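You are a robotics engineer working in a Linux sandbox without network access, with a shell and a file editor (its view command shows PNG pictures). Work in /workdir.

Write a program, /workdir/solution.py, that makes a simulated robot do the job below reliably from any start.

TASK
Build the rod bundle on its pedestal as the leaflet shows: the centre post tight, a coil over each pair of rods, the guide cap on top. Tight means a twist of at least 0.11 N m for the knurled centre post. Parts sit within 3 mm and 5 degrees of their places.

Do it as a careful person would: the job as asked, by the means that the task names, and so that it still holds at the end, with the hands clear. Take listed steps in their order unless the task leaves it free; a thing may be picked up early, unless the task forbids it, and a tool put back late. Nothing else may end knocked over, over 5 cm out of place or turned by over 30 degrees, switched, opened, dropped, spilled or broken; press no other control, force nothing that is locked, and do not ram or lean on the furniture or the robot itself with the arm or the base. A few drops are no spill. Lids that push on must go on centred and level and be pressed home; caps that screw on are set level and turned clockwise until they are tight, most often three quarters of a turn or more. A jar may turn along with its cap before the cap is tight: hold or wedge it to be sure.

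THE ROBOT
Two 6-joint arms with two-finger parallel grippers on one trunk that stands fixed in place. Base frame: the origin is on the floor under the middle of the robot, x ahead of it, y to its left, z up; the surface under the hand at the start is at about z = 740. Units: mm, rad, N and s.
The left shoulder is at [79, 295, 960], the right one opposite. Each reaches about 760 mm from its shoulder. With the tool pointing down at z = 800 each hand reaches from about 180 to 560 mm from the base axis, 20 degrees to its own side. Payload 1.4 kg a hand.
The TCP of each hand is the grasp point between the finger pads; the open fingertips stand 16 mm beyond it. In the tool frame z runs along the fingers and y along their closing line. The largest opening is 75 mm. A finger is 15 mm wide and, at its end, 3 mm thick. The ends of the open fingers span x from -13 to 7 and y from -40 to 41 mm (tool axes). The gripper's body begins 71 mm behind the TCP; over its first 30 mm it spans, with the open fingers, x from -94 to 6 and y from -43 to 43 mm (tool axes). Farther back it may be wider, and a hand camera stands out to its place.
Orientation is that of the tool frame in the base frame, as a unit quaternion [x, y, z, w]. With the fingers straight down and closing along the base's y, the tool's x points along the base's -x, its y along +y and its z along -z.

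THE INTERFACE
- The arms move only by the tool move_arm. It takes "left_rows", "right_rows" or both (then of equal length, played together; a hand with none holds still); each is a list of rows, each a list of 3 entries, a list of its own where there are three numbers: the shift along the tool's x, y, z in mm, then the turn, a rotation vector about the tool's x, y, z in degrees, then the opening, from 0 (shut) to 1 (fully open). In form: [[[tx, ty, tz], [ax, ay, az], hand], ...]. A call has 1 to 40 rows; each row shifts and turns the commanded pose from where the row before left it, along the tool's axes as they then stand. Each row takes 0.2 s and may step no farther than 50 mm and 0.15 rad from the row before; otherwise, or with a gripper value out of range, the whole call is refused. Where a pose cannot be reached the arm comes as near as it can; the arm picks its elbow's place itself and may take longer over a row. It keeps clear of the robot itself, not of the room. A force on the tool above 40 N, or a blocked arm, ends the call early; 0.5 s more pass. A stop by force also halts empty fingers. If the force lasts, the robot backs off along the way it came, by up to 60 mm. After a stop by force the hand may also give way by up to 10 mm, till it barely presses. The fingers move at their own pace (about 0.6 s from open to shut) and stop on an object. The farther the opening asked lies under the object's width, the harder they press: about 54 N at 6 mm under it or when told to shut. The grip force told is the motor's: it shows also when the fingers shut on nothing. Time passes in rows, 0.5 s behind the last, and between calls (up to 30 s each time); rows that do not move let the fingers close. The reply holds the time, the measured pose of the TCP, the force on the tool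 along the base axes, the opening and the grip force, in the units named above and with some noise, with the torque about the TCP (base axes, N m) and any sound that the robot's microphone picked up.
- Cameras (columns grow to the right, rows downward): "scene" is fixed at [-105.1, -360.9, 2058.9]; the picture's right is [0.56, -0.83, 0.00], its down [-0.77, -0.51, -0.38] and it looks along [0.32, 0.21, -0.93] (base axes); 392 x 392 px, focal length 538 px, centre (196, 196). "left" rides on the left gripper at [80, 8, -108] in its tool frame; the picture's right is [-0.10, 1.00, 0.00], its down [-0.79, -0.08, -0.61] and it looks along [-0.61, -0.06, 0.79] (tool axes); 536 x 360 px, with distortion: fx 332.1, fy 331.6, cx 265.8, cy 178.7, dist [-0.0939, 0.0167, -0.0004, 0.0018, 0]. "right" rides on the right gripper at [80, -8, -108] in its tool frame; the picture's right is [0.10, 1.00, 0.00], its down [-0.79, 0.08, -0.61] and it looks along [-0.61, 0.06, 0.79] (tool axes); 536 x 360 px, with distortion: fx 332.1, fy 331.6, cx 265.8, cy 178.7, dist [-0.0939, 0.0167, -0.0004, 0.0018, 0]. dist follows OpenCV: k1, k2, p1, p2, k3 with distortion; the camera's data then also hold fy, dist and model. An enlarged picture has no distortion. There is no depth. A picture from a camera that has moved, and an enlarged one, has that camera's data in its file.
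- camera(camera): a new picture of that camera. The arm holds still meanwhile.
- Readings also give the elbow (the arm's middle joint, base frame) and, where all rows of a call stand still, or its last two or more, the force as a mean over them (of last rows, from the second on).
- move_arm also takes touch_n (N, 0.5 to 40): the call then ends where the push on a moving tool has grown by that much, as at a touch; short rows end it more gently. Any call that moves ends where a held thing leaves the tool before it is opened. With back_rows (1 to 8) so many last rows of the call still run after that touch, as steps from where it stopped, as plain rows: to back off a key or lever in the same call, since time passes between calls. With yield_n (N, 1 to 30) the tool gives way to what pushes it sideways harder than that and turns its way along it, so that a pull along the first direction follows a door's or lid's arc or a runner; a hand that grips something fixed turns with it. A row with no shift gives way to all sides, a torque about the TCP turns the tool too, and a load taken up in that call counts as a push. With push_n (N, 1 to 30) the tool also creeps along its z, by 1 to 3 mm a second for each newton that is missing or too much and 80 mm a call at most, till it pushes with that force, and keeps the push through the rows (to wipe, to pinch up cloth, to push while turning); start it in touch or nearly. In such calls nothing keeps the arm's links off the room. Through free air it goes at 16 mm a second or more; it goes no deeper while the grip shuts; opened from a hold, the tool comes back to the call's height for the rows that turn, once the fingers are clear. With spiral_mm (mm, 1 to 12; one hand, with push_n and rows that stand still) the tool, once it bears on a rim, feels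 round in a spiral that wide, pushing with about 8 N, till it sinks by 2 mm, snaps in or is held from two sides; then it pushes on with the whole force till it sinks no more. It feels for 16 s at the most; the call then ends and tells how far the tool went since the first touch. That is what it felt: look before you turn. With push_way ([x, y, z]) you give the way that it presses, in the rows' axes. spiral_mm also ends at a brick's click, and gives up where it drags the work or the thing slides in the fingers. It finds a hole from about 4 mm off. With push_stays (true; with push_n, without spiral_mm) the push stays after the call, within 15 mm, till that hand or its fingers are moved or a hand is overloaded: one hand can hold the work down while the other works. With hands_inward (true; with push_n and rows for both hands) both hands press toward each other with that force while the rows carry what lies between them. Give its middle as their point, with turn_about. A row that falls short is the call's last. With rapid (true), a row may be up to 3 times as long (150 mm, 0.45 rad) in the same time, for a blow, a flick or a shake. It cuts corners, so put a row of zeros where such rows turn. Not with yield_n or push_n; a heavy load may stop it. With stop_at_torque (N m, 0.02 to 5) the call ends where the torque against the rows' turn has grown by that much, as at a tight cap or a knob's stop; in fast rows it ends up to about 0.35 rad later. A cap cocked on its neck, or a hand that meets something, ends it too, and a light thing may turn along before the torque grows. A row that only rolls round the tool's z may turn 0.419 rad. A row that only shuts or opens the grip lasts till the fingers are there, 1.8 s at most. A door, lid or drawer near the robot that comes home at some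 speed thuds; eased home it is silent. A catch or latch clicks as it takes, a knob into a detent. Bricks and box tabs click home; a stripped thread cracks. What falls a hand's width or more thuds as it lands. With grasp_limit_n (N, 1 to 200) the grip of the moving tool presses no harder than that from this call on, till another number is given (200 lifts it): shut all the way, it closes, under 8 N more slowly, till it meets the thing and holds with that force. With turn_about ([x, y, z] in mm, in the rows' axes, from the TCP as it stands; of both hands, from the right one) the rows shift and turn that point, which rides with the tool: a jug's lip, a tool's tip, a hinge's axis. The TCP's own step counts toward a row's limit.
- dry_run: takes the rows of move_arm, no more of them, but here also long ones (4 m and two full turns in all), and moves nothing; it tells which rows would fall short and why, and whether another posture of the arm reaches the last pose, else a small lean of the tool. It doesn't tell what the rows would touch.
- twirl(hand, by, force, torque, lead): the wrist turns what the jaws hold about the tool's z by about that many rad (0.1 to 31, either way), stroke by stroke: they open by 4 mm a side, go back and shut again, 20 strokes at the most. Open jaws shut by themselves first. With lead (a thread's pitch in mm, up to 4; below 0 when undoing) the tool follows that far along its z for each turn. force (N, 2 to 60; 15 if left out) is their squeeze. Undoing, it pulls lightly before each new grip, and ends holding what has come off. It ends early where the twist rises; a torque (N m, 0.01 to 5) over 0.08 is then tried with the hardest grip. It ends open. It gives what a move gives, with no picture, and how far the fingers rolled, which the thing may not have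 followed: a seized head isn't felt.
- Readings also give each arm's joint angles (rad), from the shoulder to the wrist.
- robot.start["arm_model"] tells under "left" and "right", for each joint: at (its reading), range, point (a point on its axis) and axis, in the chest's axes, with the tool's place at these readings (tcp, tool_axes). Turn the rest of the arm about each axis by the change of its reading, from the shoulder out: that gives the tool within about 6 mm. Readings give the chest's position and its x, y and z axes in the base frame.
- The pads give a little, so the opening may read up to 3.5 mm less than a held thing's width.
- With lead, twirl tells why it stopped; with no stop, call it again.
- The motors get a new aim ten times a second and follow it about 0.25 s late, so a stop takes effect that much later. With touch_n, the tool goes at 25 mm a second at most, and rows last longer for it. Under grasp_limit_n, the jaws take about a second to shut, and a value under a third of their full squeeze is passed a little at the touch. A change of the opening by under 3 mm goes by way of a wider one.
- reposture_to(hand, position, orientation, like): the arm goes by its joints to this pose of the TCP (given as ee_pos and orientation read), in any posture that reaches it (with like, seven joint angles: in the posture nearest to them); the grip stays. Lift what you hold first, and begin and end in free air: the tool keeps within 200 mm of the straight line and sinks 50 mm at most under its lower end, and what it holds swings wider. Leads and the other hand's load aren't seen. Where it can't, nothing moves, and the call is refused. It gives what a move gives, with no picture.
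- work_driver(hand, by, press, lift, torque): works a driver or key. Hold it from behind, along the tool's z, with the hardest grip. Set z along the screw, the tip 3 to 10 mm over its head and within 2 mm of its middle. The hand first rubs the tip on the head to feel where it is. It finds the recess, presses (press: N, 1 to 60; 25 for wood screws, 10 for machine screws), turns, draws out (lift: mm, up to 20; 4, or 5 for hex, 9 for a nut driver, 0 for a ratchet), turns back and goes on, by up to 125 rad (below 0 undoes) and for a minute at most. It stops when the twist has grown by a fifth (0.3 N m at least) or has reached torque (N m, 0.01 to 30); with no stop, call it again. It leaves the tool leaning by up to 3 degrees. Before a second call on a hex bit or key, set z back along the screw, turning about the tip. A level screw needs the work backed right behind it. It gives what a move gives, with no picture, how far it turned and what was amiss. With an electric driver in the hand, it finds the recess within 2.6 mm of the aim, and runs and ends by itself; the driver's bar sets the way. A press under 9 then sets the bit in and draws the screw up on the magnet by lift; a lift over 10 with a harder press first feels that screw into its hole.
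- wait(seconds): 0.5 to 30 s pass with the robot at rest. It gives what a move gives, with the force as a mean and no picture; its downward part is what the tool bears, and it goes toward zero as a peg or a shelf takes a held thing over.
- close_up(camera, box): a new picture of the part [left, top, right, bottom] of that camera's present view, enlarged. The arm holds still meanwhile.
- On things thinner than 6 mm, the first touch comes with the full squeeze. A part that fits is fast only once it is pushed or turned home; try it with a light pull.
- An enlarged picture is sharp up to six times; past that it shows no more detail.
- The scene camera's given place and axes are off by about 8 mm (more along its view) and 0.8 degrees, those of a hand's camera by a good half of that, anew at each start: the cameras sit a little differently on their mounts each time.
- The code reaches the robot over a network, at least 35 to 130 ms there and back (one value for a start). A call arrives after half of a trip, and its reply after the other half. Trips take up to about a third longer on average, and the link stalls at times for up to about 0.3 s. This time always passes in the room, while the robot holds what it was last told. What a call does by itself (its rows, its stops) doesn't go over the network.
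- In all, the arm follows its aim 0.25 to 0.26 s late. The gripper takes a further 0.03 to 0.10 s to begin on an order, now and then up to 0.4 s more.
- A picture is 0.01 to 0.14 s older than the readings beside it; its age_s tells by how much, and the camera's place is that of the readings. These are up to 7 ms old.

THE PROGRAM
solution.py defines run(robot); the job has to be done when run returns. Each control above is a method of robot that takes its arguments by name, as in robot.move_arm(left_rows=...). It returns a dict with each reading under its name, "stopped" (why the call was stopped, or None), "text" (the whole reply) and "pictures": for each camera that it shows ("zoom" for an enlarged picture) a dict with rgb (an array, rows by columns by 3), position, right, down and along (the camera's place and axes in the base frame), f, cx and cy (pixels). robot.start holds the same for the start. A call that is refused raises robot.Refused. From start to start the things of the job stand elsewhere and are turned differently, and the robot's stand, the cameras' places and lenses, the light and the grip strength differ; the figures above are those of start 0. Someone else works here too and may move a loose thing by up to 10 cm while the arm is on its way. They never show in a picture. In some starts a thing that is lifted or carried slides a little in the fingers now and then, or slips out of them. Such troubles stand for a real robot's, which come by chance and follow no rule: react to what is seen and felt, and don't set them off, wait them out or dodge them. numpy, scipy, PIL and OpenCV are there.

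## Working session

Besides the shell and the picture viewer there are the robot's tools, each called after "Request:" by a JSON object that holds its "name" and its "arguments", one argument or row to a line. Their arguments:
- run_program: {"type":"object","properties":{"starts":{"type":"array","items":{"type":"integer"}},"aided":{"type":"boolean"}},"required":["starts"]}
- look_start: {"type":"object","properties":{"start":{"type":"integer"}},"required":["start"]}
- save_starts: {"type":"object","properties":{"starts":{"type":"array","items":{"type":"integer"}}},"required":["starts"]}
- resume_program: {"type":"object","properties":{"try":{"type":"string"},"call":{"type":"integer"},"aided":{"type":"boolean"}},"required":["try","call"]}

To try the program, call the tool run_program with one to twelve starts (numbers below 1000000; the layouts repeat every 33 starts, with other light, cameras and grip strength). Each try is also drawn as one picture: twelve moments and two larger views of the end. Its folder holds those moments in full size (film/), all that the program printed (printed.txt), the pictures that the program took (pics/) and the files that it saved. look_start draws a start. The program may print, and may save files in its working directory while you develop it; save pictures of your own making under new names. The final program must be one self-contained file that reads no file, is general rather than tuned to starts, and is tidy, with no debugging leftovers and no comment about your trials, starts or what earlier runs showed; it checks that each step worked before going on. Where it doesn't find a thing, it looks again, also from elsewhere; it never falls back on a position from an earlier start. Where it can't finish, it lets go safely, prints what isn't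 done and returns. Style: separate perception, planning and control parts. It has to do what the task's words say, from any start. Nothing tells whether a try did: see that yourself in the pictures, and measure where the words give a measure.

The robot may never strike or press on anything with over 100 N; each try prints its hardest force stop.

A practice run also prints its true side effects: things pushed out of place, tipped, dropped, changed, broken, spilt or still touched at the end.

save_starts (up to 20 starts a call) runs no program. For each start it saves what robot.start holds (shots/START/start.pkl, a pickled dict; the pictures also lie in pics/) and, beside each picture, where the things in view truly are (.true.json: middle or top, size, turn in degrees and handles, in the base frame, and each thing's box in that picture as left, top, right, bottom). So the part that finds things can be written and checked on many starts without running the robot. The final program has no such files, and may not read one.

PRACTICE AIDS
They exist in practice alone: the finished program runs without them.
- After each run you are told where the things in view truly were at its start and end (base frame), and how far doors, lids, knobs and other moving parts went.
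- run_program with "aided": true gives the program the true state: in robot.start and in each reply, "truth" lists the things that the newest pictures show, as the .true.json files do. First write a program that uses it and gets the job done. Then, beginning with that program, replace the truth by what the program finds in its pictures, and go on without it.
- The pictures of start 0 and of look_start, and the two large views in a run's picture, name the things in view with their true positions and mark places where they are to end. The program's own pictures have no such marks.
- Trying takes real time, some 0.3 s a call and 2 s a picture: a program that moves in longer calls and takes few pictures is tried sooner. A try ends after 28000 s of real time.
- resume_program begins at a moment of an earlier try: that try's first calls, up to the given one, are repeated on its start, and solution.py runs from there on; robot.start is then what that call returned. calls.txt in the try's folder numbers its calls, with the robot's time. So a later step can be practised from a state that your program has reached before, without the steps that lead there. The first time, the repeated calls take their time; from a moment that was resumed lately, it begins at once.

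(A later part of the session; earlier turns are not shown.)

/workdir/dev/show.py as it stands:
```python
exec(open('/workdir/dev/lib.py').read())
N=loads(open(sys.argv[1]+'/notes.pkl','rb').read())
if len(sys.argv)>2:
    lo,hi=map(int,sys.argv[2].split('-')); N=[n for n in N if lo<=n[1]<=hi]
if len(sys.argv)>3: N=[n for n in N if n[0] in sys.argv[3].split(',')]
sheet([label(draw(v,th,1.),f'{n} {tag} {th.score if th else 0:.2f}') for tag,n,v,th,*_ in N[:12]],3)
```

View /workdir/runs/041_start101/film.png

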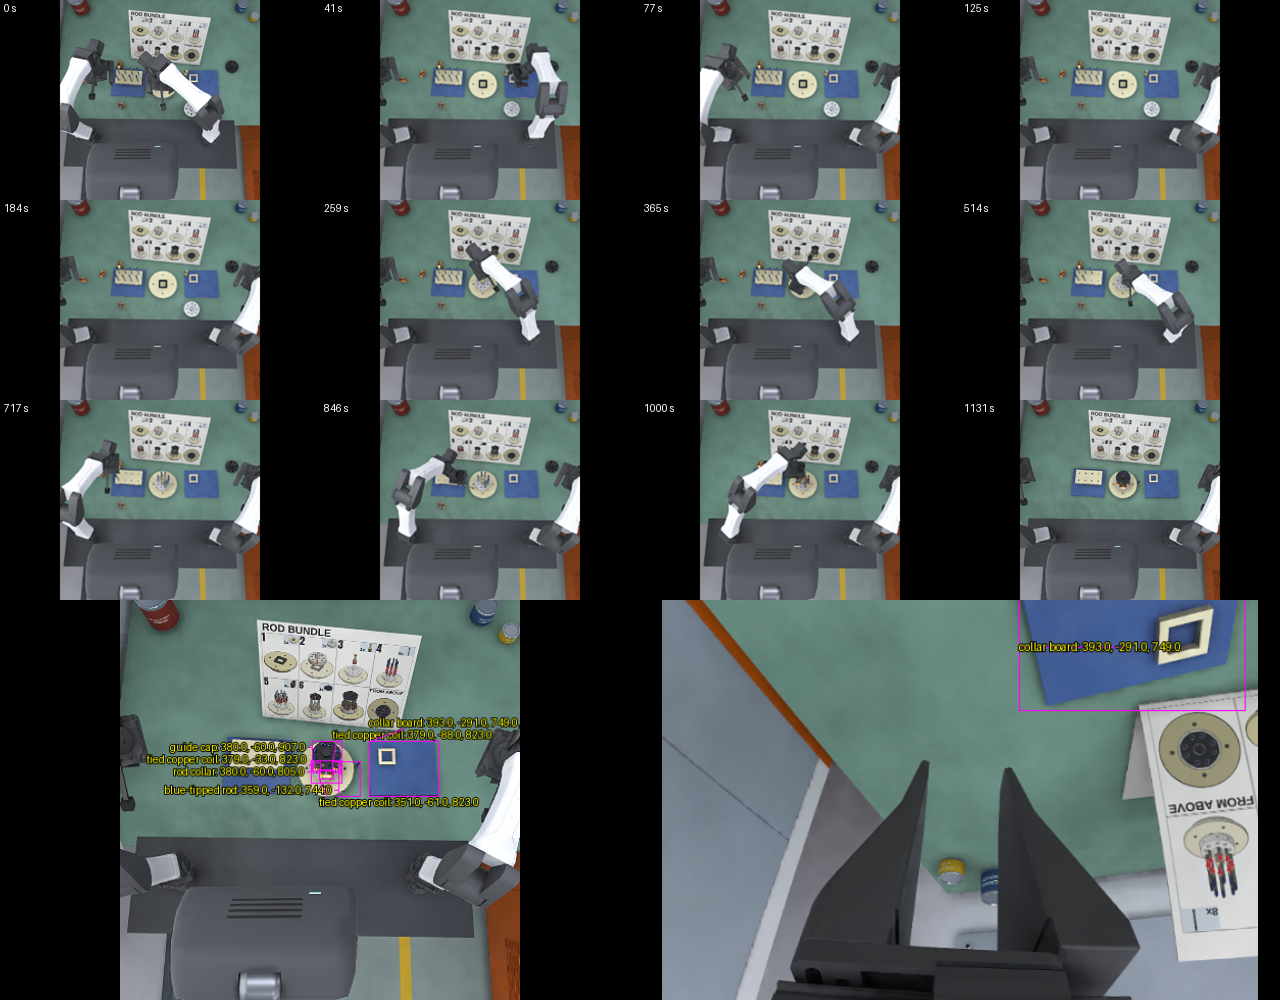

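```bash
cd /workdir && sed -n 1,50p runs/041_start101/printed.txt | grep -v arrived | cut -c1-170; echo ...; sed -n 375,540p runs/041_start101/printed.txt | grep -v "arrived" | cut -c1-170
```

```text
[12 16s] fingers: 0.98 [-2.5  2.4  0.8]
[24 33s] fingers: 1.00 [-4.3  2.6 -1.1]
[38 57s] calibrated: right 13 pedestal [389.3 -72.1 756. ] tilt 0.0 sc 0.15/0
Setback: the right camera's views of the pedestal don't agree
[50 74s] fingers: 1.00 [ 0.  -0.  -0.1]
[62 92s] fingers: 1.00 [ 0. -0.  0.]
[76 118s] calibrated: right 11 pedestal [385.1 -69.4 756. ] tilt 0.0 sc 0.14/0
Setback: the right camera's views of the pedestal don't agree
...
[402 659s] foot: None [1.2 9.6 4.8]
[402 659s] miss: [1.2 9.6 0. ] -0.91 False False
[403 661s] peck: [-3.2  6.4 10.3] [ 2.4 -2.1  9.5]
[404 661s] held: rod [349.3 -63.1 872.8] tilt 14.0 sc 0.83/62 [ 0.1 -0.   0.3 -0.  -0.1  0. ]
[404 661s] see: collar [380.8 -66.  804.9] tilt 0.8 sc 0.92/59 [-1.2 -0.9 -0.4  0.6  0.3 -0. ]
[404 661s] foot: None [-2.6  6.9  9. ]
[404 661s] miss: [-2.6  6.9  0. ] -0.21 False False
[405 664s] peck: [  3.6 -12.6   4.4] [ 4.3 -3.4  5.6]
[406 664s] held: rod [354.9 -80.6 865.7] tilt 12.8 sc 0.75/38 [ 0.8 -0.   2.5  0.   0.2 -0.1]
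[406 664s] see: collar [381.9 -64.8 804.9] tilt 0.3 sc 1.00/29 [-0.1  0.4 -0.4  0.1  0.2 -0.1]
[406 664s] foot: [  2.1 -17.6   0. ] [  2.3 -13.2   1.7]
[406 664s] miss: [  2.1 -17.6   0. ] 0.04 True False
[407 666s] peck: [ 1.5 -5.9  0.9] [ 0.7 -1.9  0.5]
[408 666s] held: rod [355.1 -63.7 841.4] tilt 13.4 sc 0.85/55 [13.  -0.6 20.7 -0.1  2.7  0.7]
[408 666s] see: collar [382.7 -63.9 804.6] tilt 0.5 sc 0.95/38 [ 0.7  1.4 -0.7  0.3  0.   0.1]
[408 666s] foot: None [  2.6   3.4 -22.1]
[409 668s] sink: [ 2.6  2.7 -1.8] 8.00 [ 5.2 -6.7  3.8]
[413 671s] see: pedestal [381.7 -64.3 755.4] tilt 0.1 sc 1.00/14 [-0.4  0.9 -0.6  0.1  0.   0. ]
[413 671s] see: collar [382.  -65.2 805.3] tilt 0.3 sc 0.00/0 [0. 0. 0. 0. 0. 0.]
[413 671s] confirm: rod [354.8 -55.2 845.8] tilt 0.9 sc 0.86/12 [ 0.2 -0.   0.   0.4  0.9 -0. ] 0.22 False 0.00
[416 679s] see: pedestal [380.8 -67.  754.2] tilt 0.4 sc 0.99/77 [-1.2 -1.7 -1.8 -0.2  0.3 -0.1]
[416 679s] see: collar [382.1 -65.3 805.5] tilt 0.5 sc 0.86/150 [ 0.2 -0.1  0.2  0.2 -0.2  0.3]
[416 679s] confirm: rod [353.6 -54.8 845.7] tilt 0.3 sc 0.15/13 [ 0.  -0.   0.  -0.1 -0.2  0. ] 0.22 True 0.00
[418 683s] see: pedestal [381.6 -65.8 756.7] tilt 0.2 sc 1.00/114 [-0.5 -0.5  0.7 -0.1  0.2  0. ]
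[418 683s] see: collar [382.4 -65.4 805.1] tilt 0.5 sc 0.92/165 [ 0.4 -0.2 -0.2 -0.1 -0.4  0.4]
[418 683s] confirm: rod [354.  -54.7 845.8] tilt 0.5 sc 0.43/33 [-0.1  0.4  0.   0.2  0.3  0. ] 0.22 True 0.00
[420 686s] see: pedestal [382.  -66.1 756.2] tilt 0.3 sc 1.00/102 [-0.  -0.8  0.2 -0.2  0.2 -0. ]
[420 686s] see: collar [382.4 -65.1 804.8] tilt 0.8 sc 0.95/154 [ 0.4  0.1 -0.5  0.1 -0.6  0.2]
[420 686s] confirm: rod [353.5 -54.4 845.7] tilt 0.4 sc 0.23/16 [-0.1  0.1  0.  -0.3 -0.2  0. ] 0.22 True 0.00
[422 689s] see: pedestal [381.9 -65.3 755.7] tilt 0.1 sc 0.98/54 [-0.1 -0.  -0.3  0.   0.1 -0.1]
[422 689s] see: collar [381.8 -65.6 805.4] tilt 0.5 sc 0.94/181 [-0.2 -0.4  0.2 -0.2 -0.4  0.3]
[422 689s] confirm: rod [355.1 -55.8 846.4] tilt 1.5 sc 0.57/32 [ 0.1 -0.   0.6  0.9  1.2 -0. ] 0.22 True 0.00
[424 693s] see: pedestal [382.2 -64.8 756.2] tilt 0.2 sc 1.00/77 [0.2 0.4 0.2 0.2 0.1 0. ]
[424 693s] see: collar [381.8 -65.3 805.4] tilt 0.4 sc 0.93/171 [-0.2 -0.1  0.2 -0.5 -0.2  0.4]
[424 693s] confirm: rod [353.1 -55.  845.7] tilt 0.6 sc 0.56/23 [-0.2 -0.1 -0.   0.  -0.4 -0. ] 0.22 True 0.00
Setback: the rod isn't in its place
[426 695s] search: 
[428 700s] search: 
[431 710s] search: 
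[431 710s] grasp: left cost 5.7 w 7/31 pitch 20 h 100 rod [408.9 195.4 810.2] tilt 0.0 sc 0.00/0
[433 718s] above: rod [408.  195.6 810.1] tilt 0.6 sc 0.82/62 [-0.3  0.1 -0.1 -0.1 -0.5  0. ]
[437 722s] closed: 6.30 [-0.4  1.3 -0.3  0.1 -0.4 -0.4]
[439 724s] place: rod [353.9 -54.6 785.7] 8 5.10
[441 731s] held: rod [354.3 -54.1 889.9] tilt 1.2 sc 0.81/60 [ 0.7 -0.   0.4 -0.1 -1.2  0.2]
[441 731s] see: collar [381.5 -65.4 805.4] tilt 0.3 sc 0.91/60 [-0.4 -0.2  0.2  0.1  0.2 -0. ]
[442 733s] peck: [ -0.2  -0.8 -11.2] [-4.5  6.7 -0.4]
[443 733s] held: rod [353.8 -56.5 854.4] tilt 0.6 sc 0.88/51 [ 0.   0.1 -0.  -0.  -0.   0.1]
[443 733s] see: collar [381.7 -65.4 804.8] tilt 0.5 sc 0.87/90 [-0.3 -0.2 -0.4  0.3  0.1  0.3]
[443 733s] foot: [0.4 1.9 0. ] [  0.2  -0.8 -11. ]
[444 734s] sink: [-0.1 -1.1  7.3] 8.00 [ 3.7 -2.4  2.3]
[448 737s] see: pedestal [381.1 -65.6 756.1] tilt 0.0 sc 0.97/34 [-1.  -0.4  0.1  0.   0.   0.1]
[448 737s] see: collar [381.2 -65.7 805.8] tilt 0.3 sc 0.98/59 [-0.8 -0.5  0.5  0.1  0.3  0.1]
[448 737s] confirm: rod [353.7 -54.2 845.7] tilt 0.5 sc 0.88/22 [ 0.1  0.  -0.  -0.6 -0.2 -0. ] 0.22 True 1.00
checkpoint 448
[453 751s] stray1: rod [361.7 -57.9 804.7] tilt 0.3 sc 0.73/24
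[453 751s] stray2: rod [361.7 -57.9 804.7] tilt 0.3 sc 0.73/24
[454 760s] grasp: left cost 44.8 w 7/17 pitch 80 h 100 rod [361.7 -57.9 804.7] tilt 0.3 sc 0.73/54
[456 766s] above: rod [360.  -59.4 806.6] tilt 0.4 sc 0.78/14 [-1.2 -1.2  1.9  0.4 -0.5 -0. ]
[460 770s] closed: 6.60 [ 1.2  0.8 -0.8 -0.1  0.  -0.2]
[462 772s] place: rod [373.  -36.5 785.9] 8 32.77
[465 780s] held: rod [373.2 -38.3 891. ] tilt 0.3 sc 0.79/38 [ 0.8 -0.7 -0.   0.1  0.  -0. ]
[465 780s] see: collar [382.  -65.2 805.3] tilt 0.3 sc 0.00/0 [0. 0. 0. 0. 0. 0.]
[466 782s] peck: [ -8.2  11.4 -22.6] [-0.3  0.7  2.9]
[467 782s] held: rod [366.3 -29.1 842. ] tilt 4.0 sc 0.83/40 [ 0.4  0.1 -0.   0.   0.5 -0.3]
[467 782s] see: collar [381.9 -65.3 804.1] tilt 0.2 sc 0.53/16 [-0.1 -0.1 -1.2 -0.1  0.   0. ]
[467 782s] foot: None [ -9.   10.9 -23.7]
[467 782s] miss: [-9.  10.9 -0. ] -0.20 False False
[468 785s] peck: [ -1.    2.  -25.1] [-1.3  1.4 -1.9]
[469 785s] held: rod [374.3 -37.7 839.1] tilt 5.0 sc 0.71/35 [ 0.1 -0.  -0.3  0.   0.6 -0.1]
[469 785s] see: collar [382.5 -65.5 805.8] tilt 0.2 sc 0.52/24 [ 0.5 -0.3  0.5 -0.1 -0.  -0. ]
[469 785s] foot: None [ -2.    3.  -26.5]
[470 786s] sink: [ 4.4 -7.7  2.7] 8.00 [-2.1  4.6  2. ]
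[474 789s] see: pedestal [382.1 -65.2 756. ] tilt 0.0 sc 0.00/0 [0. 0. 0. 0. 0. 0.]
[474 789s] see: collar [382.  -65.2 805.3] tilt 0.3 sc 0.00/0 [0. 0. 0. 0. 0. 0.]
[474 789s] confirm: rod [373.2 -36.3 845.7] tilt 0.2 sc 0.11/2 [ 0.   0.  -0.1 -0.4  0.3 -0. ] 0.22 False 0.00
[476 796s] see: pedestal [382.5 -64.4 755.8] tilt 0.3 sc 0.99/101 [ 0.4  0.7 -0.2  0.2  0.2  0. ]
[476 796s] see: collar [382.3 -65.7 805.1] tilt 0.5 sc 0.92/147 [ 0.3 -0.4 -0.2 -0.6 -0.1  0.1]
[476 796s] confirm: rod [373.  -36.5 845.9] tilt 0.1 sc 0.29/25 [-0.1 -0.  -0.  -0.3  0.2  0. ] 0.22 True 0.00
[478 799s] see: pedestal [382.8 -65.2 755.4] tilt 0.1 sc 0.95/105 [ 0.7  0.  -0.6  0.   0.  -0. ]
[478 799s] see: collar [382.2 -65.5 805.4] tilt 0.4 sc 0.94/171 [ 0.2 -0.3  0.1 -0.5 -0.1  0.1]
[478 799s] confirm: rod [373.6 -36.6 846. ] tilt 0.4 sc 0.26/21 [ 0.1  0.1  0.1 -0.1  0.5 -0. ] 0.22 True 0.00
[480 802s] see: pedestal [382.9 -64.7 756.6] tilt 0.3 sc 1.00/86 [ 0.7  0.5  0.6  0.2 -0.1  0. ]
[480 802s] see: collar [382.  -65.4 805.1] tilt 0.5 sc 0.94/150 [ 0.1 -0.2 -0.2 -0.7  0.2  0.2]
[480 802s] confirm: rod [372.9 -37.1 845.9] tilt 0.6 sc 0.41/26 [-0.2  0.   0.   0.3  0.2  0. ] 0.22 True 0.00
[482 809s] see: pedestal [381.7 -64.9 756. ] tilt 0.3 sc 1.00/98 [-0.4  0.3  0.   0.   0.3  0. ]
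[482 809s] see: collar [382.6 -65.3 805.1] tilt 0.6 sc 0.92/164 [ 0.6 -0.  -0.2  0.  -0.4  0.1]
[482 809s] confirm: rod [373.1 -36.8 845.9] tilt 0.4 sc 0.31/15 [-0.   0.1  0.   0.1  0.3  0. ] 0.22 True 0.00
[485 818s] see: pedestal [382.5 -66.1 756.3] tilt 0.2 sc 0.94/65 [ 0.4 -0.8  0.3 -0.2  0.1  0. ]
[485 818s] see: collar [382.3 -65.  804.4] tilt 0.6 sc 0.92/159 [ 0.3  0.2 -0.9  0.3 -0.2  0.1]
[485 818s] confirm: rod [373.4 -37.  845.9] tilt 0.3 sc 0.22/13 [ 0.3 -0.1  0.   0.1  0.2  0. ] 0.22 True 0.00
Setback: the rod isn't in its place
[488 825s] search: 
[492 832s] stray1: rod [369.5  37.  771.8] tilt 92.8 sc 0.96/85
[492 832s] stray2: rod [369.5  37.  771.8] tilt 92.8 sc 0.96/85
[492 832s] grasp: left cost 17.1 w 7/31 pitch -50 h 71 rod [369.5  37.  771.8] tilt 92.8 sc 0.96/89
[494 837s] above: rod [370.4  36.8 771.6] tilt 93.6 sc 0.92/70 [-0.7 -1.3  0.2 -0.3  0.8 -0. ]
[500 843s] closed: 6.30 [ 3.7 -1.6  4.   0.1  0.  -0.5]
[502 846s] place: rod [373.  -36.5 785.9] 0 13.11
[505 860s] held: rod [376.4 -35.7 897.4] tilt 0.7 sc 0.78/39 [ 1.8 -0.2 -3.  -0.  -0.3 -0.4]
[505 860s] see: collar [383.4 -65.9 805.1] tilt 0.3 sc 0.93/63 [ 1.5 -0.6 -0.2 -0.1 -0.1  0.3]
[506 862s] peck: [ -0.7   1.1 -11.9] [ 1.9 -0.6  0.5]
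[507 862s] held: rod [373.9 -37.8 854.2] tilt 1.1 sc 0.79/33 [-0.1 -0.  -0.   0.  -0.   0. ]
[507 862s] see: collar [383.3 -65.6 804.6] tilt 0.2 sc 0.93/66 [ 1.3 -0.3 -0.7 -0.1 -0.   0.2]
[507 862s] foot: None [  0.1   0.4 -10.9]
[508 864s] sink: [-2.  -0.5  0.8] 0.00 [-1.8  2.4  5.7]
[512 867s] see: pedestal [384.3 -65.4 756.7] tilt 0.3 sc 0.97/89 [ 2.1 -0.1  0.7  0.1 -0.2 -0.1]
[512 867s] see: collar [382.2 -65.3 805. ] tilt 0.1 sc 0.97/68 [ 0.2 -0.1 -0.3 -0.1  0.1  0.4]
[512 867s] confirm: rod [371.9 -35.9 845.8] tilt 1.1 sc 0.79/30 [-0.1  0.1 -0.  -0.7 -0.9 -0. ] 0.22 True 0.60
checkpoint 512
[516 881s] inspect: coil [256.8 175.3 757.7] tilt 0.2 sc 0.95/72
[516 881s] grasp: right cost 7.9 w 20/44 pitch 20 h 7 coil [256.8 175.3 757.7] tilt 0.2 sc 0.95/60
[518 884s] above: coil [256.4 174.6 757.4] tilt 0.2 sc 0.95/57 [ 0.1  0.8 -0.4  0.2  0.2  0.8]
[526 892s] closed: 19.20 [ 0.3  0.8  1.7 -0.2 -0.2 -0.2]
[528 895s] place: coil [410.5 -65.5 823. ] 56 6.42
[530 900s] held: coil [409.6 -65.9 944.5] tilt 0.2 sc 1.00/35 [-0.1  0.1  0.1  0.2  0.2 -0.1]
[530 900s] see: collar [381.7 -65.  805.4] tilt 0.3 sc 0.95/39 [-0.3  0.2  0.1  0.   0.1  0.3]
[530 900s] tip: rod [410.3 -56.8 845.9] tilt 0.9 sc 0.96/24 [-0.2 -1.9 -0.1]
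[530 900s] tip: rod [409.8 -76.3 845.8] tilt 0.7 sc 0.82/47 [ 0.  -1.5 -0.1]
[531 902s] peck: [ 0.4 -1.4 -7.9] [-4.  -1.8 -0.5]
[532 903s] sink: [ 3.1  0.4 77.8] 74.00 [2.3 0.5 2.1]
[533 904s] sink: [ 3.1  0.3 60.8] 56.00 [ 1.2 -0.7  0.1]
[538 912s] see: pedestal [381.6 -64.7 754.9] tilt 0.1 sc 0.98/101 [-0.5  0.6 -1.1 -0.1 -0.   0.1]
[538 912s] see: collar [381.8 -65.  805.5] tilt 0.5 sc 0.98/131 [-0.2  0.2  0.2  0.2  0.4  0.2]
[538 912s] confirm: coil [411.5 -65.2 822.9] tilt 0.1 sc 1.00/57 [ 1.   0.3 -0.1  0.1 -0.   0.8] 0.78 True 0.95
[541 922s] see: pedestal [383.4 -64.8 755.3] tilt 0.3 sc 0.97/104 [ 1.2  0.4 -0.7  0.2 -0.2  0. ]
[541 922s] see: collar [381.7 -65.7 805.2] tilt 0.4 sc 0.93/140 [-0.3 -0.5 -0.  -0.6  0.3  0.1]
[541 922s] confirm: coil [411.6 -65.2 822.8] tilt 0.2 sc 0.99/66 [ 1.1  0.3 -0.2 -0.2 -0.   0.8] 0.52 True 0.67
checkpoint 541
```

```bash
cd /workdir && sed -n 335,378p runs/041_start101/printed.txt | cut -c1-170; cat dev/tr.py; python dev/tr.py runs/041_start101 rod | awk '$1>=385 && $1<=512' | cut -c1-220 | head -70
```

```text
[375 619s] foot: [-1.4  1.6  0. ] [ 0.1 -0.2 -8.1]
[376 620s] sink: [ 0.3 -0.4 11.6] 8.00 [ 3.8 -4.6  3.3]
[380 623s] see: pedestal [381.6 -63.5 755.4] tilt 0.1 sc 1.00/42 [-0.5  1.7 -0.6  0.1  0.1 -0.1]
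[380 623s] see: collar [382.1 -65.4 805.3] tilt 0.3 sc 0.88/112 [ 0.1 -0.2  0.   0.   0.3 -0.1]
[380 623s] confirm: rod [392.  -36.8 845.9] tilt 0.6 sc 0.73/22 [ 0.   0.1 -0.  -0.3 -0.4  0. ] 0.22 True 1.00
checkpoint 380
[380 623s] grasp: left cost 5.8 w 7/31 pitch 20 h 100 rod [452.8 193.  810.2] tilt 0.0 sc 0.00/0
[381 632s] arrived: 12 14 [ 1.8 -0.8 -0.7]
[382 632s] above: rod [451.9 193.  809.8] tilt 0.7 sc 0.86/49 [-0.2 -0.3 -0.4 -0.2 -0.7 -0. ]
[386 636s] closed: 6.70 [ 0.1  0.2 -0.7  0.1 -0.3 -0.3]
[388 638s] place: rod [353.9 -54.6 785.7] 8 4.67
[389 645s] arrived: 22 22 [-0.3  0.1  4.3]
[390 645s] held: rod [354.  -55.2 891.7] tilt 1.1 sc 0.89/68 [ 0.4  0.   0.  -0.  -0.9  0.1]
[390 645s] see: collar [382.2 -64.7 805.5] tilt 0.3 sc 0.93/55 [ 0.2  0.5  0.3  0.1  0.2 -0.2]
[391 647s] peck: [ 1.8 -2.7 -0.5] [ 2.7 -1.6  5.6]
[392 647s] held: rod [355.1 -54.6 867.2] tilt 2.3 sc 0.78/62 [-0.3 -0.1 -2.   0.2  2.2 -0.8]
[392 647s] see: collar [381.7 -64.8 804.6] tilt 0.4 sc 0.92/83 [-0.3  0.4 -0.7  0.1  0.3 -0.2]
[392 647s] foot: [1.3 1.8 0. ] [1.3 2.  2.1]
[392 647s] miss: [ 0.9 -3.1  0. ] -0.74 False False
[393 650s] peck: [-1.9  5.9  2. ] [-3.7  3.3  0.2]
[394 650s] held: rod [353.1 -52.6 868.3] tilt 1.3 sc 0.81/61 [-1.1  0.1 -0.5 -0.3 -1.1  1.1]
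[394 650s] see: collar [382.1 -65.4 805. ] tilt 0.4 sc 0.85/81 [ 0.1 -0.2 -0.2  0.2  0.2 -0. ]
[394 650s] foot: [-0.4  2.5  0. ] [-0.3  3.5  2.7]
[394 650s] miss: [-0.4  2.5  0. ] 1.35 True False
[395 652s] peck: [ 1.9 -0.3  2.7] [0.  0.4 5.7]
[396 652s] held: rod [355.3 -54.5 868.5] tilt 2.8 sc 0.77/60 [ 0.6 -0.  -0.5  0.4  1.6 -1.2]
[396 652s] see: collar [382.  -65.  804.8] tilt 0.4 sc 0.87/76 [ 0.   0.2 -0.5  0.2  0.2 -0.1]
[396 652s] foot: [1. 2. 0.] [1.1 2.9 3.2]
[396 652s] miss: [ 0.7 -3.1  0. ] -1.30 False False
[397 654s] peck: [-1.4  4.5 -3.5] [-5.2  4.5 -0.9]
[398 654s] held: rod [355.4 -46.3 863.5] tilt 12.2 sc 0.81/63 [-0.   0.2 -1.1 -0.5  9.3  2.2]
[398 654s] see: collar [382.6 -64.7 805.3] tilt 0.4 sc 0.90/79 [0.6 0.5 0.  0.1 0.3 0.1]
[398 654s] foot: None [ 2.3 20.5 -1. ]
[399 656s] more: [ 2.  20.8 -5.4] [ 0.2 -1.1  1.6]
[400 656s] held: rod [355.4 -46.4 860.1] tilt 12.2 sc 0.75/55 [-0.4 -0.  -0.6 -0.  -0.   0.2]
[400 656s] see: collar [382.7 -64.5 805.2] tilt 0.3 sc 0.83/79 [ 0.7  0.7 -0.1  0.1  0.2  0.2]
[400 656s] miss: [ 2.4 20.3 -0. ] 2.30 False False
[401 659s] peck: [0.3 7.3 7.4] [ 3.5 -2.8  8. ]
[402 659s] held: rod [354.  -59.5 868.6] tilt 13.3 sc 0.79/59 [ 1.2 -0.1  2.6  0.1  0.2 -0.4]
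[402 659s] see: collar [381.5 -65.9 804.8] tilt 0.3 sc 0.93/67 [-0.5 -0.7 -0.5  0.1  0.1 -0.2]
[402 659s] foot: None [1.2 9.6 4.8]
[402 659s] miss: [1.2 9.6 0. ] -0.91 False False
[403 661s] peck: [-3.2  6.4 10.3] [ 2.4 -2.1  9.5]
[404 661s] held: rod [349.3 -63.1 872.8] tilt 14.0 sc 0.83/62 [ 0.1 -0.   0.3 -0.  -0.1  0. ]
import pickle,sys,numpy as np
start,log=pickle.load(open(sys.argv[1]+'/log.pkl','rb')); name=sys.argv[2]; off=int(sys.argv[3]) if len(sys.argv)>3 else 0
for i,(n,k,r) in enumerate(log):
    if 'truth' in r:
        T=r['truth']
        if isinstance(T,dict): T=[t for v in T.values() for t in (v['things'] if isinstance(v,dict) else v)]
        out=[f"{np.round(t['centre'],1)} y{t['yaw']} t{t.get('tilt')}" for t in T if name in t['name']]
        if out: print(off+i+1,round(r.get('t',0)),' | '.join(out))
385 635 [380. -60. 805.] y-91.0 t0 | [404. 201. 810.] y-93.0 t0 | [351. -69. 846.] y-61.0 t0 | [370. -88. 846.] y-170.0 t0 | [389. -89. 846.] y-145.0 t0 | [448. 199. 810.] y-93.0 t0 | [390. -32. 846.] y-51.0 t0 | [408. -
386 636 [380. -60. 805.] y-91.0 t0 | [404. 201. 810.] y-93.0 t0 | [351. -69. 846.] y-61.0 t0 | [370. -88. 846.] y-170.0 t0 | [389. -89. 846.] y-145.0 t0 | [448. 199. 810.] y-93.0 t0 | [390. -32. 846.] y-51.0 t0 | [408. -
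387 637 [380. -60. 805.] y-91.0 t0 | [404. 201. 810.] y-93.0 t0 | [351. -69. 846.] y-61.0 t0 | [370. -88. 846.] y-170.0 t0 | [389. -89. 846.] y-145.0 t0 | [448. 199. 810.] y-93.0 t0 | [390. -32. 846.] y-51.0 t0 | [408. -
388 638 [380. -60. 805.] y-91.0 t0 | [404. 201. 810.] y-93.0 t0 | [351. -69. 846.] y-61.0 t0 | [370. -88. 846.] y-170.0 t0 | [389. -89. 846.] y-145.0 t0 | [446. 200. 851.] y-92.0 t0 | [390. -32. 846.] y-51.0 t0 | [408. -
389 645 [380. -60. 805.] y-91.0 t0 | [404. 201. 810.] y-93.0 t0 | [351. -69. 846.] y-61.0 t0 | [370. -88. 846.] y-170.0 t0 | [389. -89. 846.] y-145.0 t0 | [352. -52. 892.] y176.0 t1 | [390. -32. 846.] y-51.0 t0 | [408. -
390 0 [380. -60. 805.] y-91.0 t0 | [404. 201. 810.] y-93.0 t0 | [351. -69. 846.] y-61.0 t0 | [370. -88. 846.] y-170.0 t0 | [389. -89. 846.] y-145.0 t0 | [352. -52. 892.] y176.0 t1 | [390. -32. 846.] y-51.0 t0 | [408. -51
391 647 [380. -60. 805.] y-91.0 t0 | [404. 201. 810.] y-93.0 t0 | [351. -69. 846.] y-61.0 t0 | [370. -88. 846.] y-170.0 t0 | [389. -89. 846.] y-145.0 t0 | [354. -53. 866.] y176.0 t2 | [390. -32. 846.] y-51.0 t0 | [408. -
392 0 [380. -60. 805.] y-91.0 t0 | [404. 201. 810.] y-93.0 t0 | [351. -69. 846.] y-61.0 t0 | [370. -88. 846.] y-170.0 t0 | [389. -89. 846.] y-145.0 t0 | [354. -53. 866.] y176.0 t2 | [390. -32. 846.] y-51.0 t0 | [408. -51
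393 650 [380. -60. 805.] y-91.0 t0 | [404. 201. 810.] y-93.0 t0 | [351. -69. 846.] y-61.0 t0 | [370. -88. 846.] y-170.0 t0 | [389. -89. 846.] y-145.0 t0 | [351. -49. 866.] y175.0 t2 | [390. -32. 846.] y-51.0 t0 | [408. -
394 0 [380. -60. 805.] y-91.0 t0 | [404. 201. 810.] y-93.0 t0 | [351. -69. 846.] y-61.0 t0 | [370. -88. 846.] y-170.0 t0 | [389. -89. 846.] y-145.0 t0 | [351. -49. 866.] y175.0 t2 | [390. -32. 846.] y-51.0 t0 | [408. -51
395 652 [380. -60. 805.] y-91.0 t0 | [404. 201. 810.] y-93.0 t0 | [351. -69. 846.] y-61.0 t0 | [370. -88. 846.] y-170.0 t0 | [389. -89. 846.] y-145.0 t0 | [353. -53. 866.] y176.0 t2 | [390. -32. 846.] y-51.0 t0 | [408. -
396 0 [380. -60. 805.] y-91.0 t0 | [404. 201. 810.] y-93.0 t0 | [351. -69. 846.] y-61.0 t0 | [370. -88. 846.] y-170.0 t0 | [389. -89. 846.] y-145.0 t0 | [353. -53. 866.] y176.0 t2 | [390. -32. 846.] y-51.0 t0 | [408. -51
397 654 [380. -60. 805.] y-91.0 t0 | [404. 201. 810.] y-93.0 t0 | [351. -69. 846.] y-61.0 t0 | [370. -88. 846.] y-170.0 t0 | [389. -89. 846.] y-145.0 t0 | [352. -51. 859.] y175.0 t2 | [390. -32. 846.] y-51.0 t0 | [408. -
398 0 [380. -60. 805.] y-91.0 t0 | [404. 201. 810.] y-93.0 t0 | [351. -69. 846.] y-61.0 t0 | [370. -88. 846.] y-170.0 t0 | [389. -89. 846.] y-145.0 t0 | [352. -51. 859.] y175.0 t2 | [390. -32. 846.] y-51.0 t0 | [408. -51
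399 656 [380. -60. 805.] y-91.0 t0 | [404. 201. 810.] y-93.0 t0 | [351. -69. 846.] y-61.0 t0 | [370. -88. 846.] y-170.0 t0 | [389. -89. 846.] y-145.0 t0 | [351. -51. 855.] y175.0 t2 | [390. -32. 846.] y-51.0 t0 | [408. -
400 0 [380. -60. 805.] y-91.0 t0 | [404. 201. 810.] y-93.0 t0 | [351. -69. 846.] y-61.0 t0 | [370. -88. 846.] y-170.0 t0 | [389. -89. 846.] y-145.0 t0 | [351. -51. 855.] y175.0 t2 | [390. -32. 846.] y-51.0 t0 | [408. -51
401 659 [380. -60. 805.] y-91.0 t0 | [404. 201. 810.] y-93.0 t0 | [352. -71. 846.] y-60.0 t2 | [370. -88. 846.] y-170.0 t0 | [389. -89. 846.] y-145.0 t0 | [352. -64. 866.] y178.0 t3 | [390. -32. 846.] y-51.0 t0 | [408. -
402 0 [380. -60. 805.] y-91.0 t0 | [404. 201. 810.] y-93.0 t0 | [352. -71. 846.] y-60.0 t2 | [370. -88. 846.] y-170.0 t0 | [389. -89. 846.] y-145.0 t0 | [352. -64. 866.] y178.0 t3 | [390. -32. 846.] y-51.0 t0 | [408. -51
403 661 [380. -60. 806.] y-91.0 t1 | [404. 201. 810.] y-93.0 t0 | [351. -73. 846.] y-58.0 t3 | [370. -89. 846.] y-169.0 t1 | [389. -89. 846.] y-144.0 t1 | [348. -67. 871.] y177.0 t4 | [390. -33. 847.] y-51.0 t1 | [408. -
404 0 [380. -60. 806.] y-91.0 t1 | [404. 201. 810.] y-93.0 t0 | [351. -73. 846.] y-58.0 t3 | [370. -89. 846.] y-169.0 t1 | [389. -89. 846.] y-144.0 t1 | [348. -67. 871.] y177.0 t4 | [390. -33. 847.] y-51.0 t1 | [408. -52
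405 664 [380. -60. 805.] y-91.0 t0 | [404. 201. 810.] y-93.0 t0 | [351. -70. 846.] y-58.0 t0 | [370. -89. 846.] y-169.0 t0 | [389. -89. 846.] y-144.0 t0 | [353. -86. 866.] y176.0 t2 | [390. -32. 846.] y-51.0 t0 | [408. -
406 0 [380. -60. 805.] y-91.0 t0 | [404. 201. 810.] y-93.0 t0 | [351. -70. 846.] y-58.0 t0 | [370. -89. 846.] y-169.0 t0 | [389. -89. 846.] y-144.0 t0 | [353. -86. 866.] y176.0 t2 | [390. -32. 846.] y-51.0 t0 | [408. -51
407 666 [380. -60. 805.] y-91.0 t0 | [404. 201. 810.] y-93.0 t0 | [351. -68. 846.] y-57.0 t2 | [370. -89. 846.] y-169.0 t0 | [389. -89. 846.] y-144.0 t0 | [352. -77. 866.] y176.0 t1 | [390. -32. 846.] y-51.0 t0 | [408. -
408 0 [380. -60. 805.] y-91.0 t0 | [404. 201. 810.] y-93.0 t0 | [351. -68. 846.] y-57.0 t2 | [370. -89. 846.] y-169.0 t0 | [389. -89. 846.] y-144.0 t0 | [352. -77. 866.] y176.0 t1 | [390. -32. 846.] y-51.0 t0 | [408. -51
409 668 [380. -60. 805.] y-91.0 t0 | [404. 201. 810.] y-93.0 t0 | [351. -68. 846.] y-57.0 t2 | [370. -89. 846.] y-169.0 t0 | [389. -89. 846.] y-144.0 t0 | [351. -77. 866.] y176.0 t1 | [390. -32. 846.] y-51.0 t0 | [408. -
410 668 [380. -60. 805.] y-91.0 t0 | [404. 201. 810.] y-93.0 t0 | [352. -70. 846.] y-57.0 t0 | [370. -89. 846.] y-169.0 t0 | [389. -89. 846.] y-144.0 t0 | [353. -78. 867.] y176.0 t1 | [390. -32. 846.] y-51.0 t0 | [408. -
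411 670 [380. -60. 805.] y-91.0 t0 | [404. 201. 810.] y-93.0 t0 | [351. -70. 846.] y-57.0 t0 | [370. -89. 846.] y-169.0 t0 | [389. -89. 846.] y-144.0 t0 | [353. -79. 866.] y176.0 t0 | [390. -32. 846.] y-51.0 t0 | [408. -
412 671 [380. -60. 805.] y-91.0 t0 | [404. 201. 810.] y-93.0 t0 | [351. -70. 846.] y-57.0 t0 | [370. -89. 846.] y-169.0 t0 | [389. -89. 846.] y-144.0 t0 | [353. -79. 866.] y176.0 t0 | [390. -32. 846.] y-51.0 t0 | [408. -
413 0 [380. -60. 805.] y-91.0 t0 | [404. 201. 810.] y-93.0 t0 | [351. -70. 846.] y-57.0 t0 | [370. -89. 846.] y-169.0 t0 | [389. -89. 846.] y-144.0 t0 | [353. -79. 866.] y176.0 t0 | [390. -32. 846.] y-51.0 t0 | [408. -51
414 676 [380. -60. 805.] y-91.0 t0 | [404. 201. 810.] y-93.0 t0 | [351. -70. 846.] y-57.0 t0 | [370. -89. 846.] y-169.0 t0 | [389. -89. 846.] y-144.0 t0 | [353. -79. 866.] y176.0 t0 | [390. -32. 846.] y-51.0 t0 | [408. -
415 679 [380. -60. 805.] y-91.0 t0 | [404. 201. 810.] y-93.0 t0 | [351. -70. 846.] y-57.0 t0 | [370. -89. 846.] y-169.0 t0 | [389. -89. 846.] y-144.0 t0 | [353. -79. 866.] y176.0 t0 | [390. -32. 846.] y-51.0 t0 | [408. -
416 0 [380. -60. 805.] y-91.0 t0 | [404. 201. 810.] y-93.0 t0 | [351. -70. 846.] y-57.0 t0 | [370. -89. 846.] y-169.0 t0 | [389. -89. 846.] y-144.0 t0 | [353. -79. 866.] y176.0 t0 | [390. -32. 846.] y-51.0 t0 | [408. -51
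417 683 [380. -60. 805.] y-91.0 t0 | [404. 201. 810.] y-93.0 t0 | [351. -70. 846.] y-57.0 t0 | [370. -89. 846.] y-169.0 t0 | [389. -89. 846.] y-144.0 t0 | [353. -79. 866.] y176.0 t0 | [390. -32. 846.] y-51.0 t0 | [408. -
418 0 [380. -60. 805.] y-91.0 t0 | [404. 201. 810.] y-93.0 t0 | [351. -70. 846.] y-57.0 t0 | [370. -89. 846.] y-169.0 t0 | [389. -89. 846.] y-144.0 t0 | [353. -79. 866.] y176.0 t0 | [390. -32. 846.] y-51.0 t0 | [408. -51
419 686 [380. -60. 805.] y-91.0 t0 | [404. 201. 810.] y-93.0 t0 | [351. -70. 846.] y-57.0 t0 | [370. -89. 846.] y-169.0 t0 | [389. -89. 846.] y-144.0 t0 | [353. -79. 866.] y176.0 t0 | [390. -32. 846.] y-51.0 t0 | [408. -
420 0 [380. -60. 805.] y-91.0 t0 | [404. 201. 810.] y-93.0 t0 | [351. -70. 846.] y-57.0 t0 | [370. -89. 846.] y-169.0 t0 | [389. -89. 846.] y-144.0 t0 | [353. -79. 866.] y176.0 t0 | [390. -32. 846.] y-51.0 t0 | [408. -51
421 689 [380. -60. 805.] y-91.0 t0 | [404. 201. 810.] y-93.0 t0 | [351. -70. 846.] y-57.0 t0 | [370. -89. 846.] y-169.0 t0 | [389. -89. 846.] y-144.0 t0 | [353. -79. 866.] y176.0 t0 | [390. -32. 846.] y-51.0 t0 | [408. -
422 0 [380. -60. 805.] y-91.0 t0 | [404. 201. 810.] y-93.0 t0 | [351. -70. 846.] y-57.0 t0 | [370. -89. 846.] y-169.0 t0 | [389. -89. 846.] y-144.0 t0 | [353. -79. 866.] y176.0 t0 | [390. -32. 846.] y-51.0 t0 | [408. -51
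423 693 [380. -60. 805.] y-91.0 t0 | [404. 201. 810.] y-93.0 t0 | [351. -70. 846.] y-57.0 t0 | [370. -89. 846.] y-169.0 t0 | [389. -89. 846.] y-144.0 t0 | [353. -79. 866.] y176.0 t0 | [390. -32. 846.] y-51.0 t0 | [408. -
424 0 [380. -60. 805.] y-91.0 t0 | [404. 201. 810.] y-93.0 t0 | [351. -70. 846.] y-57.0 t0 | [370. -89. 846.] y-169.0 t0 | [389. -89. 846.] y-144.0 t0 | [353. -79. 866.] y176.0 t0 | [390. -32. 846.] y-51.0 t0 | [408. -51
425 695 [380. -60. 805.] y-91.0 t0 | [404. 201. 810.] y-93.0 t0 | [351. -70. 846.] y-57.0 t0 | [370. -89. 846.] y-169.0 t0 | [389. -89. 846.] y-144.0 t0 | [353. -79. 866.] y176.0 t0 | [390. -32. 846.] y-51.0 t0 | [408. -
426 0 [380. -60. 805.] y-91.0 t0 | [404. 201. 810.] y-93.0 t0 | [351. -70. 846.] y-57.0 t0 | [370. -89. 846.] y-169.0 t0 | [389. -89. 846.] y-144.0 t0 | [353. -79. 866.] y176.0 t0 | [390. -32. 846.] y-51.0 t0 | [408. -51
427 700 [380. -60. 805.] y-91.0 t0 | [404. 201. 810.] y-93.0 t0 | [351. -70. 846.] y-57.0 t0 | [370. -89. 846.] y-169.0 t0 | [389. -89. 846.] y-144.0 t0 | [353. -79. 866.] y176.0 t0 | [390. -32. 846.] y-51.0 t0 | [408. -
428 0 [380. -60. 805.] y-91.0 t0 | [404. 201. 810.] y-93.0 t0 | [351. -70. 846.] y-57.0 t0 | [370. -89. 846.] y-169.0 t0 | [389. -89. 846.] y-144.0 t0 | [353. -79. 866.] y176.0 t0 | [390. -32. 846.] y-51.0 t0 | [408. -51
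429 706 [380. -60. 805.] y-91.0 t0 | [404. 201. 810.] y-93.0 t0 | [351. -70. 846.] y-57.0 t0 | [370. -89. 846.] y-169.0 t0 | [389. -89. 846.] y-144.0 t0 | [353. -79. 866.] y176.0 t0 | [390. -32. 846.] y-51.0 t0 | [408. -
430 710 [380. -60. 805.] y-91.0 t0 | [404. 201. 810.] y-93.0 t0 | [351. -70. 846.] y-57.0 t0 | [370. -89. 846.] y-169.0 t0 | [389. -89. 846.] y-144.0 t0 | [353. -79. 866.] y176.0 t0 | [390. -32. 846.] y-51.0 t0 | [408. -
431 0 [380. -60. 805.] y-91.0 t0 | [404. 201. 810.] y-93.0 t0 | [351. -70. 846.] y-57.0 t0 | [370. -89. 846.] y-169.0 t0 | [389. -89. 846.] y-144.0 t0 | [353. -79. 866.] y176.0 t0 | [390. -32. 846.] y-51.0 t0 | [408. -51
432 718 [380. -60. 805.] y-91.0 t0 | [404. 201. 810.] y-93.0 t0 | [351. -70. 846.] y-57.0 t0 | [370. -89. 846.] y-169.0 t0 | [389. -89. 846.] y-144.0 t0 | [353. -79. 866.] y176.0 t0 | [390. -32. 846.] y-51.0 t0 | [408. -
433 0 [380. -60. 805.] y-91.0 t0 | [404. 201. 810.] y-93.0 t0 | [351. -70. 846.] y-57.0 t0 | [370. -89. 846.] y-169.0 t0 | [389. -89. 846.] y-144.0 t0 | [353. -79. 866.] y176.0 t0 | [390. -32. 846.] y-51.0 t0 | [408. -51
434 718 [380. -60. 805.] y-91.0 t0 | [404. 201. 810.] y-93.0 t0 | [351. -70. 846.] y-57.0 t0 | [370. -89. 846.] y-169.0 t0 | [389. -89. 846.] y-144.0 t0 | [353. -79. 866.] y176.0 t0 | [390. -32. 846.] y-51.0 t0 | [408. -
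435 719 [380. -60. 805.] y-91.0 t0 | [404. 201. 810.] y-93.0 t0 | [351. -70. 846.] y-57.0 t0 | [370. -89. 846.] y-169.0 t0 | [389. -89. 846.] y-144.0 t0 | [353. -79. 866.] y176.0 t0 | [390. -32. 846.] y-51.0 t0 | [408. -
436 721 [380. -60. 805.] y-91.0 t0 | [404. 201. 810.] y-93.0 t0 | [351. -70. 846.] y-57.0 t0 | [370. -89. 846.] y-169.0 t0 | [389. -89. 846.] y-144.0 t0 | [353. -79. 866.] y176.0 t0 | [390. -32. 846.] y-51.0 t0 | [408. -
437 722 [380. -60. 805.] y-91.0 t0 | [404. 202. 810.] y-93.0 t1 | [351. -70. 846.] y-57.0 t0 | [370. -89. 846.] y-169.0 t0 | [389. -89. 846.] y-144.0 t0 | [353. -79. 866.] y176.0 t0 | [390. -32. 846.] y-51.0 t0 | [408. -
438 722 [380. -60. 805.] y-91.0 t0 | [404. 202. 810.] y-92.0 t1 | [351. -70. 846.] y-57.0 t0 | [370. -89. 846.] y-169.0 t0 | [389. -89. 846.] y-144.0 t0 | [353. -79. 866.] y176.0 t0 | [390. -32. 846.] y-51.0 t0 | [408. -
439 724 [380. -60. 805.] y-91.0 t0 | [402. 203. 852.] y-92.0 t1 | [351. -70. 846.] y-57.0 t0 | [370. -89. 846.] y-169.0 t0 | [389. -89. 846.] y-144.0 t0 | [353. -79. 866.] y176.0 t0 | [390. -32. 846.] y-51.0 t0 | [408. -
440 731 [380. -60. 805.] y-91.0 t0 | [352. -50. 890.] y176.0 t1 | [351. -70. 846.] y-57.0 t0 | [370. -89. 846.] y-169.0 t0 | [389. -89. 846.] y-144.0 t0 | [353. -79. 866.] y176.0 t0 | [390. -32. 846.] y-51.0 t0 | [408. -
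441 0 [380. -60. 805.] y-91.0 t0 | [352. -50. 890.] y176.0 t1 | [351. -70. 846.] y-57.0 t0 | [370. -89. 846.] y-169.0 t0 | [389. -89. 846.] y-144.0 t0 | [353. -79. 866.] y176.0 t0 | [390. -32. 846.] y-51.0 t0 | [408. -51
442 733 [380. -60. 805.] y-91.0 t0 | [352. -52. 855.] y176.0 t2 | [351. -70. 846.] y-57.0 t0 | [370. -89. 846.] y-169.0 t0 | [389. -89. 846.] y-144.0 t0 | [353. -79. 866.] y176.0 t0 | [390. -32. 846.] y-51.0 t0 | [408. -
443 0 [380. -60. 805.] y-91.0 t0 | [352. -52. 855.] y176.0 t2 | [351. -70. 846.] y-57.0 t0 | [370. -89. 846.] y-169.0 t0 | [389. -89. 846.] y-144.0 t0 | [353. -79. 866.] y176.0 t0 | [390. -32. 846.] y-51.0 t0 | [408. -51
444 734 [380. -60. 805.] y-91.0 t0 | [352. -52. 853.] y176.0 t2 | [351. -70. 846.] y-57.0 t0 | [370. -89. 846.] y-169.0 t0 | [389. -89. 846.] y-144.0 t0 | [353. -79. 866.] y176.0 t0 | [390. -32. 846.] y-51.0 t0 | [408. -
445 735 [380. -60. 805.] y-91.0 t0 | [351. -52. 853.] y176.0 t2 | [351. -70. 846.] y-57.0 t0 | [370. -89. 846.] y-169.0 t0 | [389. -89. 846.] y-144.0 t0 | [353. -79. 866.] y176.0 t0 | [390. -32. 846.] y-51.0 t0 | [408. -
446 736 [380. -60. 805.] y-91.0 t0 | [352. -50. 846.] y175.0 t0 | [351. -70. 846.] y-57.0 t0 | [370. -89. 846.] y-169.0 t0 | [389. -89. 846.] y-144.0 t0 | [353. -79. 866.] y176.0 t0 | [390. -32. 846.] y-51.0 t0 | [408. -
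447 737 [380. -60. 805.] y-91.0 t0 | [352. -50. 846.] y175.0 t0 | [351. -70. 846.] y-57.0 t0 | [370. -89. 846.] y-169.0 t0 | [389. -89. 846.] y-144.0 t0 | [353. -79. 866.] y176.0 t0 | [390. -32. 846.] y-51.0 t0 | [408. -
448 0 [380. -60. 805.] y-91.0 t0 | [352. -50. 846.] y175.0 t0 | [351. -70. 846.] y-57.0 t0 | [370. -89. 846.] y-169.0 t0 | [389. -89. 846.] y-144.0 t0 | [353. -79. 866.] y176.0 t0 | [390. -32. 846.] y-51.0 t0 | [408. -51
449 746 [380. -60. 805.] y-91.0 t0 | [352. -50. 846.] y175.0 t0 | [351. -70. 846.] y-57.0 t0 | [370. -89. 846.] y-169.0 t0 | [389. -89. 846.] y-144.0 t0 | [353. -79. 866.] y176.0 t0 | [390. -32. 846.] y-51.0 t0 | [408. -
450 749 [380. -60. 805.] y-91.0 t0 | [352. -50. 846.] y175.0 t0 | [351. -70. 846.] y-57.0 t0 | [370. -89. 846.] y-169.0 t0 | [389. -89. 846.] y-144.0 t0 | [353. -79. 866.] y176.0 t0 | [390. -32. 846.] y-51.0 t0 | [408. -
451 0 [380. -60. 805.] y-91.0 t0 | [352. -50. 846.] y175.0 t0 | [351. -70. 846.] y-57.0 t0 | [370. -89. 846.] y-169.0 t0 | [389. -89. 846.] y-144.0 t0 | [353. -79. 866.] y176.0 t0 | [390. -32. 846.] y-51.0 t0 | [408. -51
452 751 [380. -60. 805.] y-91.0 t0 | [352. -50. 846.] y175.0 t0 | [351. -70. 846.] y-57.0 t0 | [370. -89. 846.] y-169.0 t0 | [389. -89. 846.] y-144.0 t0 | [353. -79. 866.] y176.0 t0 | [390. -32. 846.] y-51.0 t0 | [408. -
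453 0 [380. -60. 805.] y-91.0 t0 | [352. -50. 846.] y175.0 t0 | [351. -70. 846.] y-57.0 t0 | [370. -89. 846.] y-169.0 t0 | [389. -89. 846.] y-144.0 t0 | [353. -79. 866.] y176.0 t0 | [390. -32. 846.] y-51.0 t0 | [408. -51
454 760 [380. -60. 805.] y-91.0 t0 | [352. -50. 846.] y175.0 t0 | [351. -70. 846.] y-57.0 t0 | [370. -89. 846.] y-169.0 t0 | [389. -89. 846.] y-144.0 t0 | [353. -79. 866.] y176.0 t0 | [390. -32. 846.] y-51.0 t0 | [408. -
```

```bash
cd /workdir && python dev/show.py runs/041_start101 392-413 held,above,confirm
```

```text
(no output)
```

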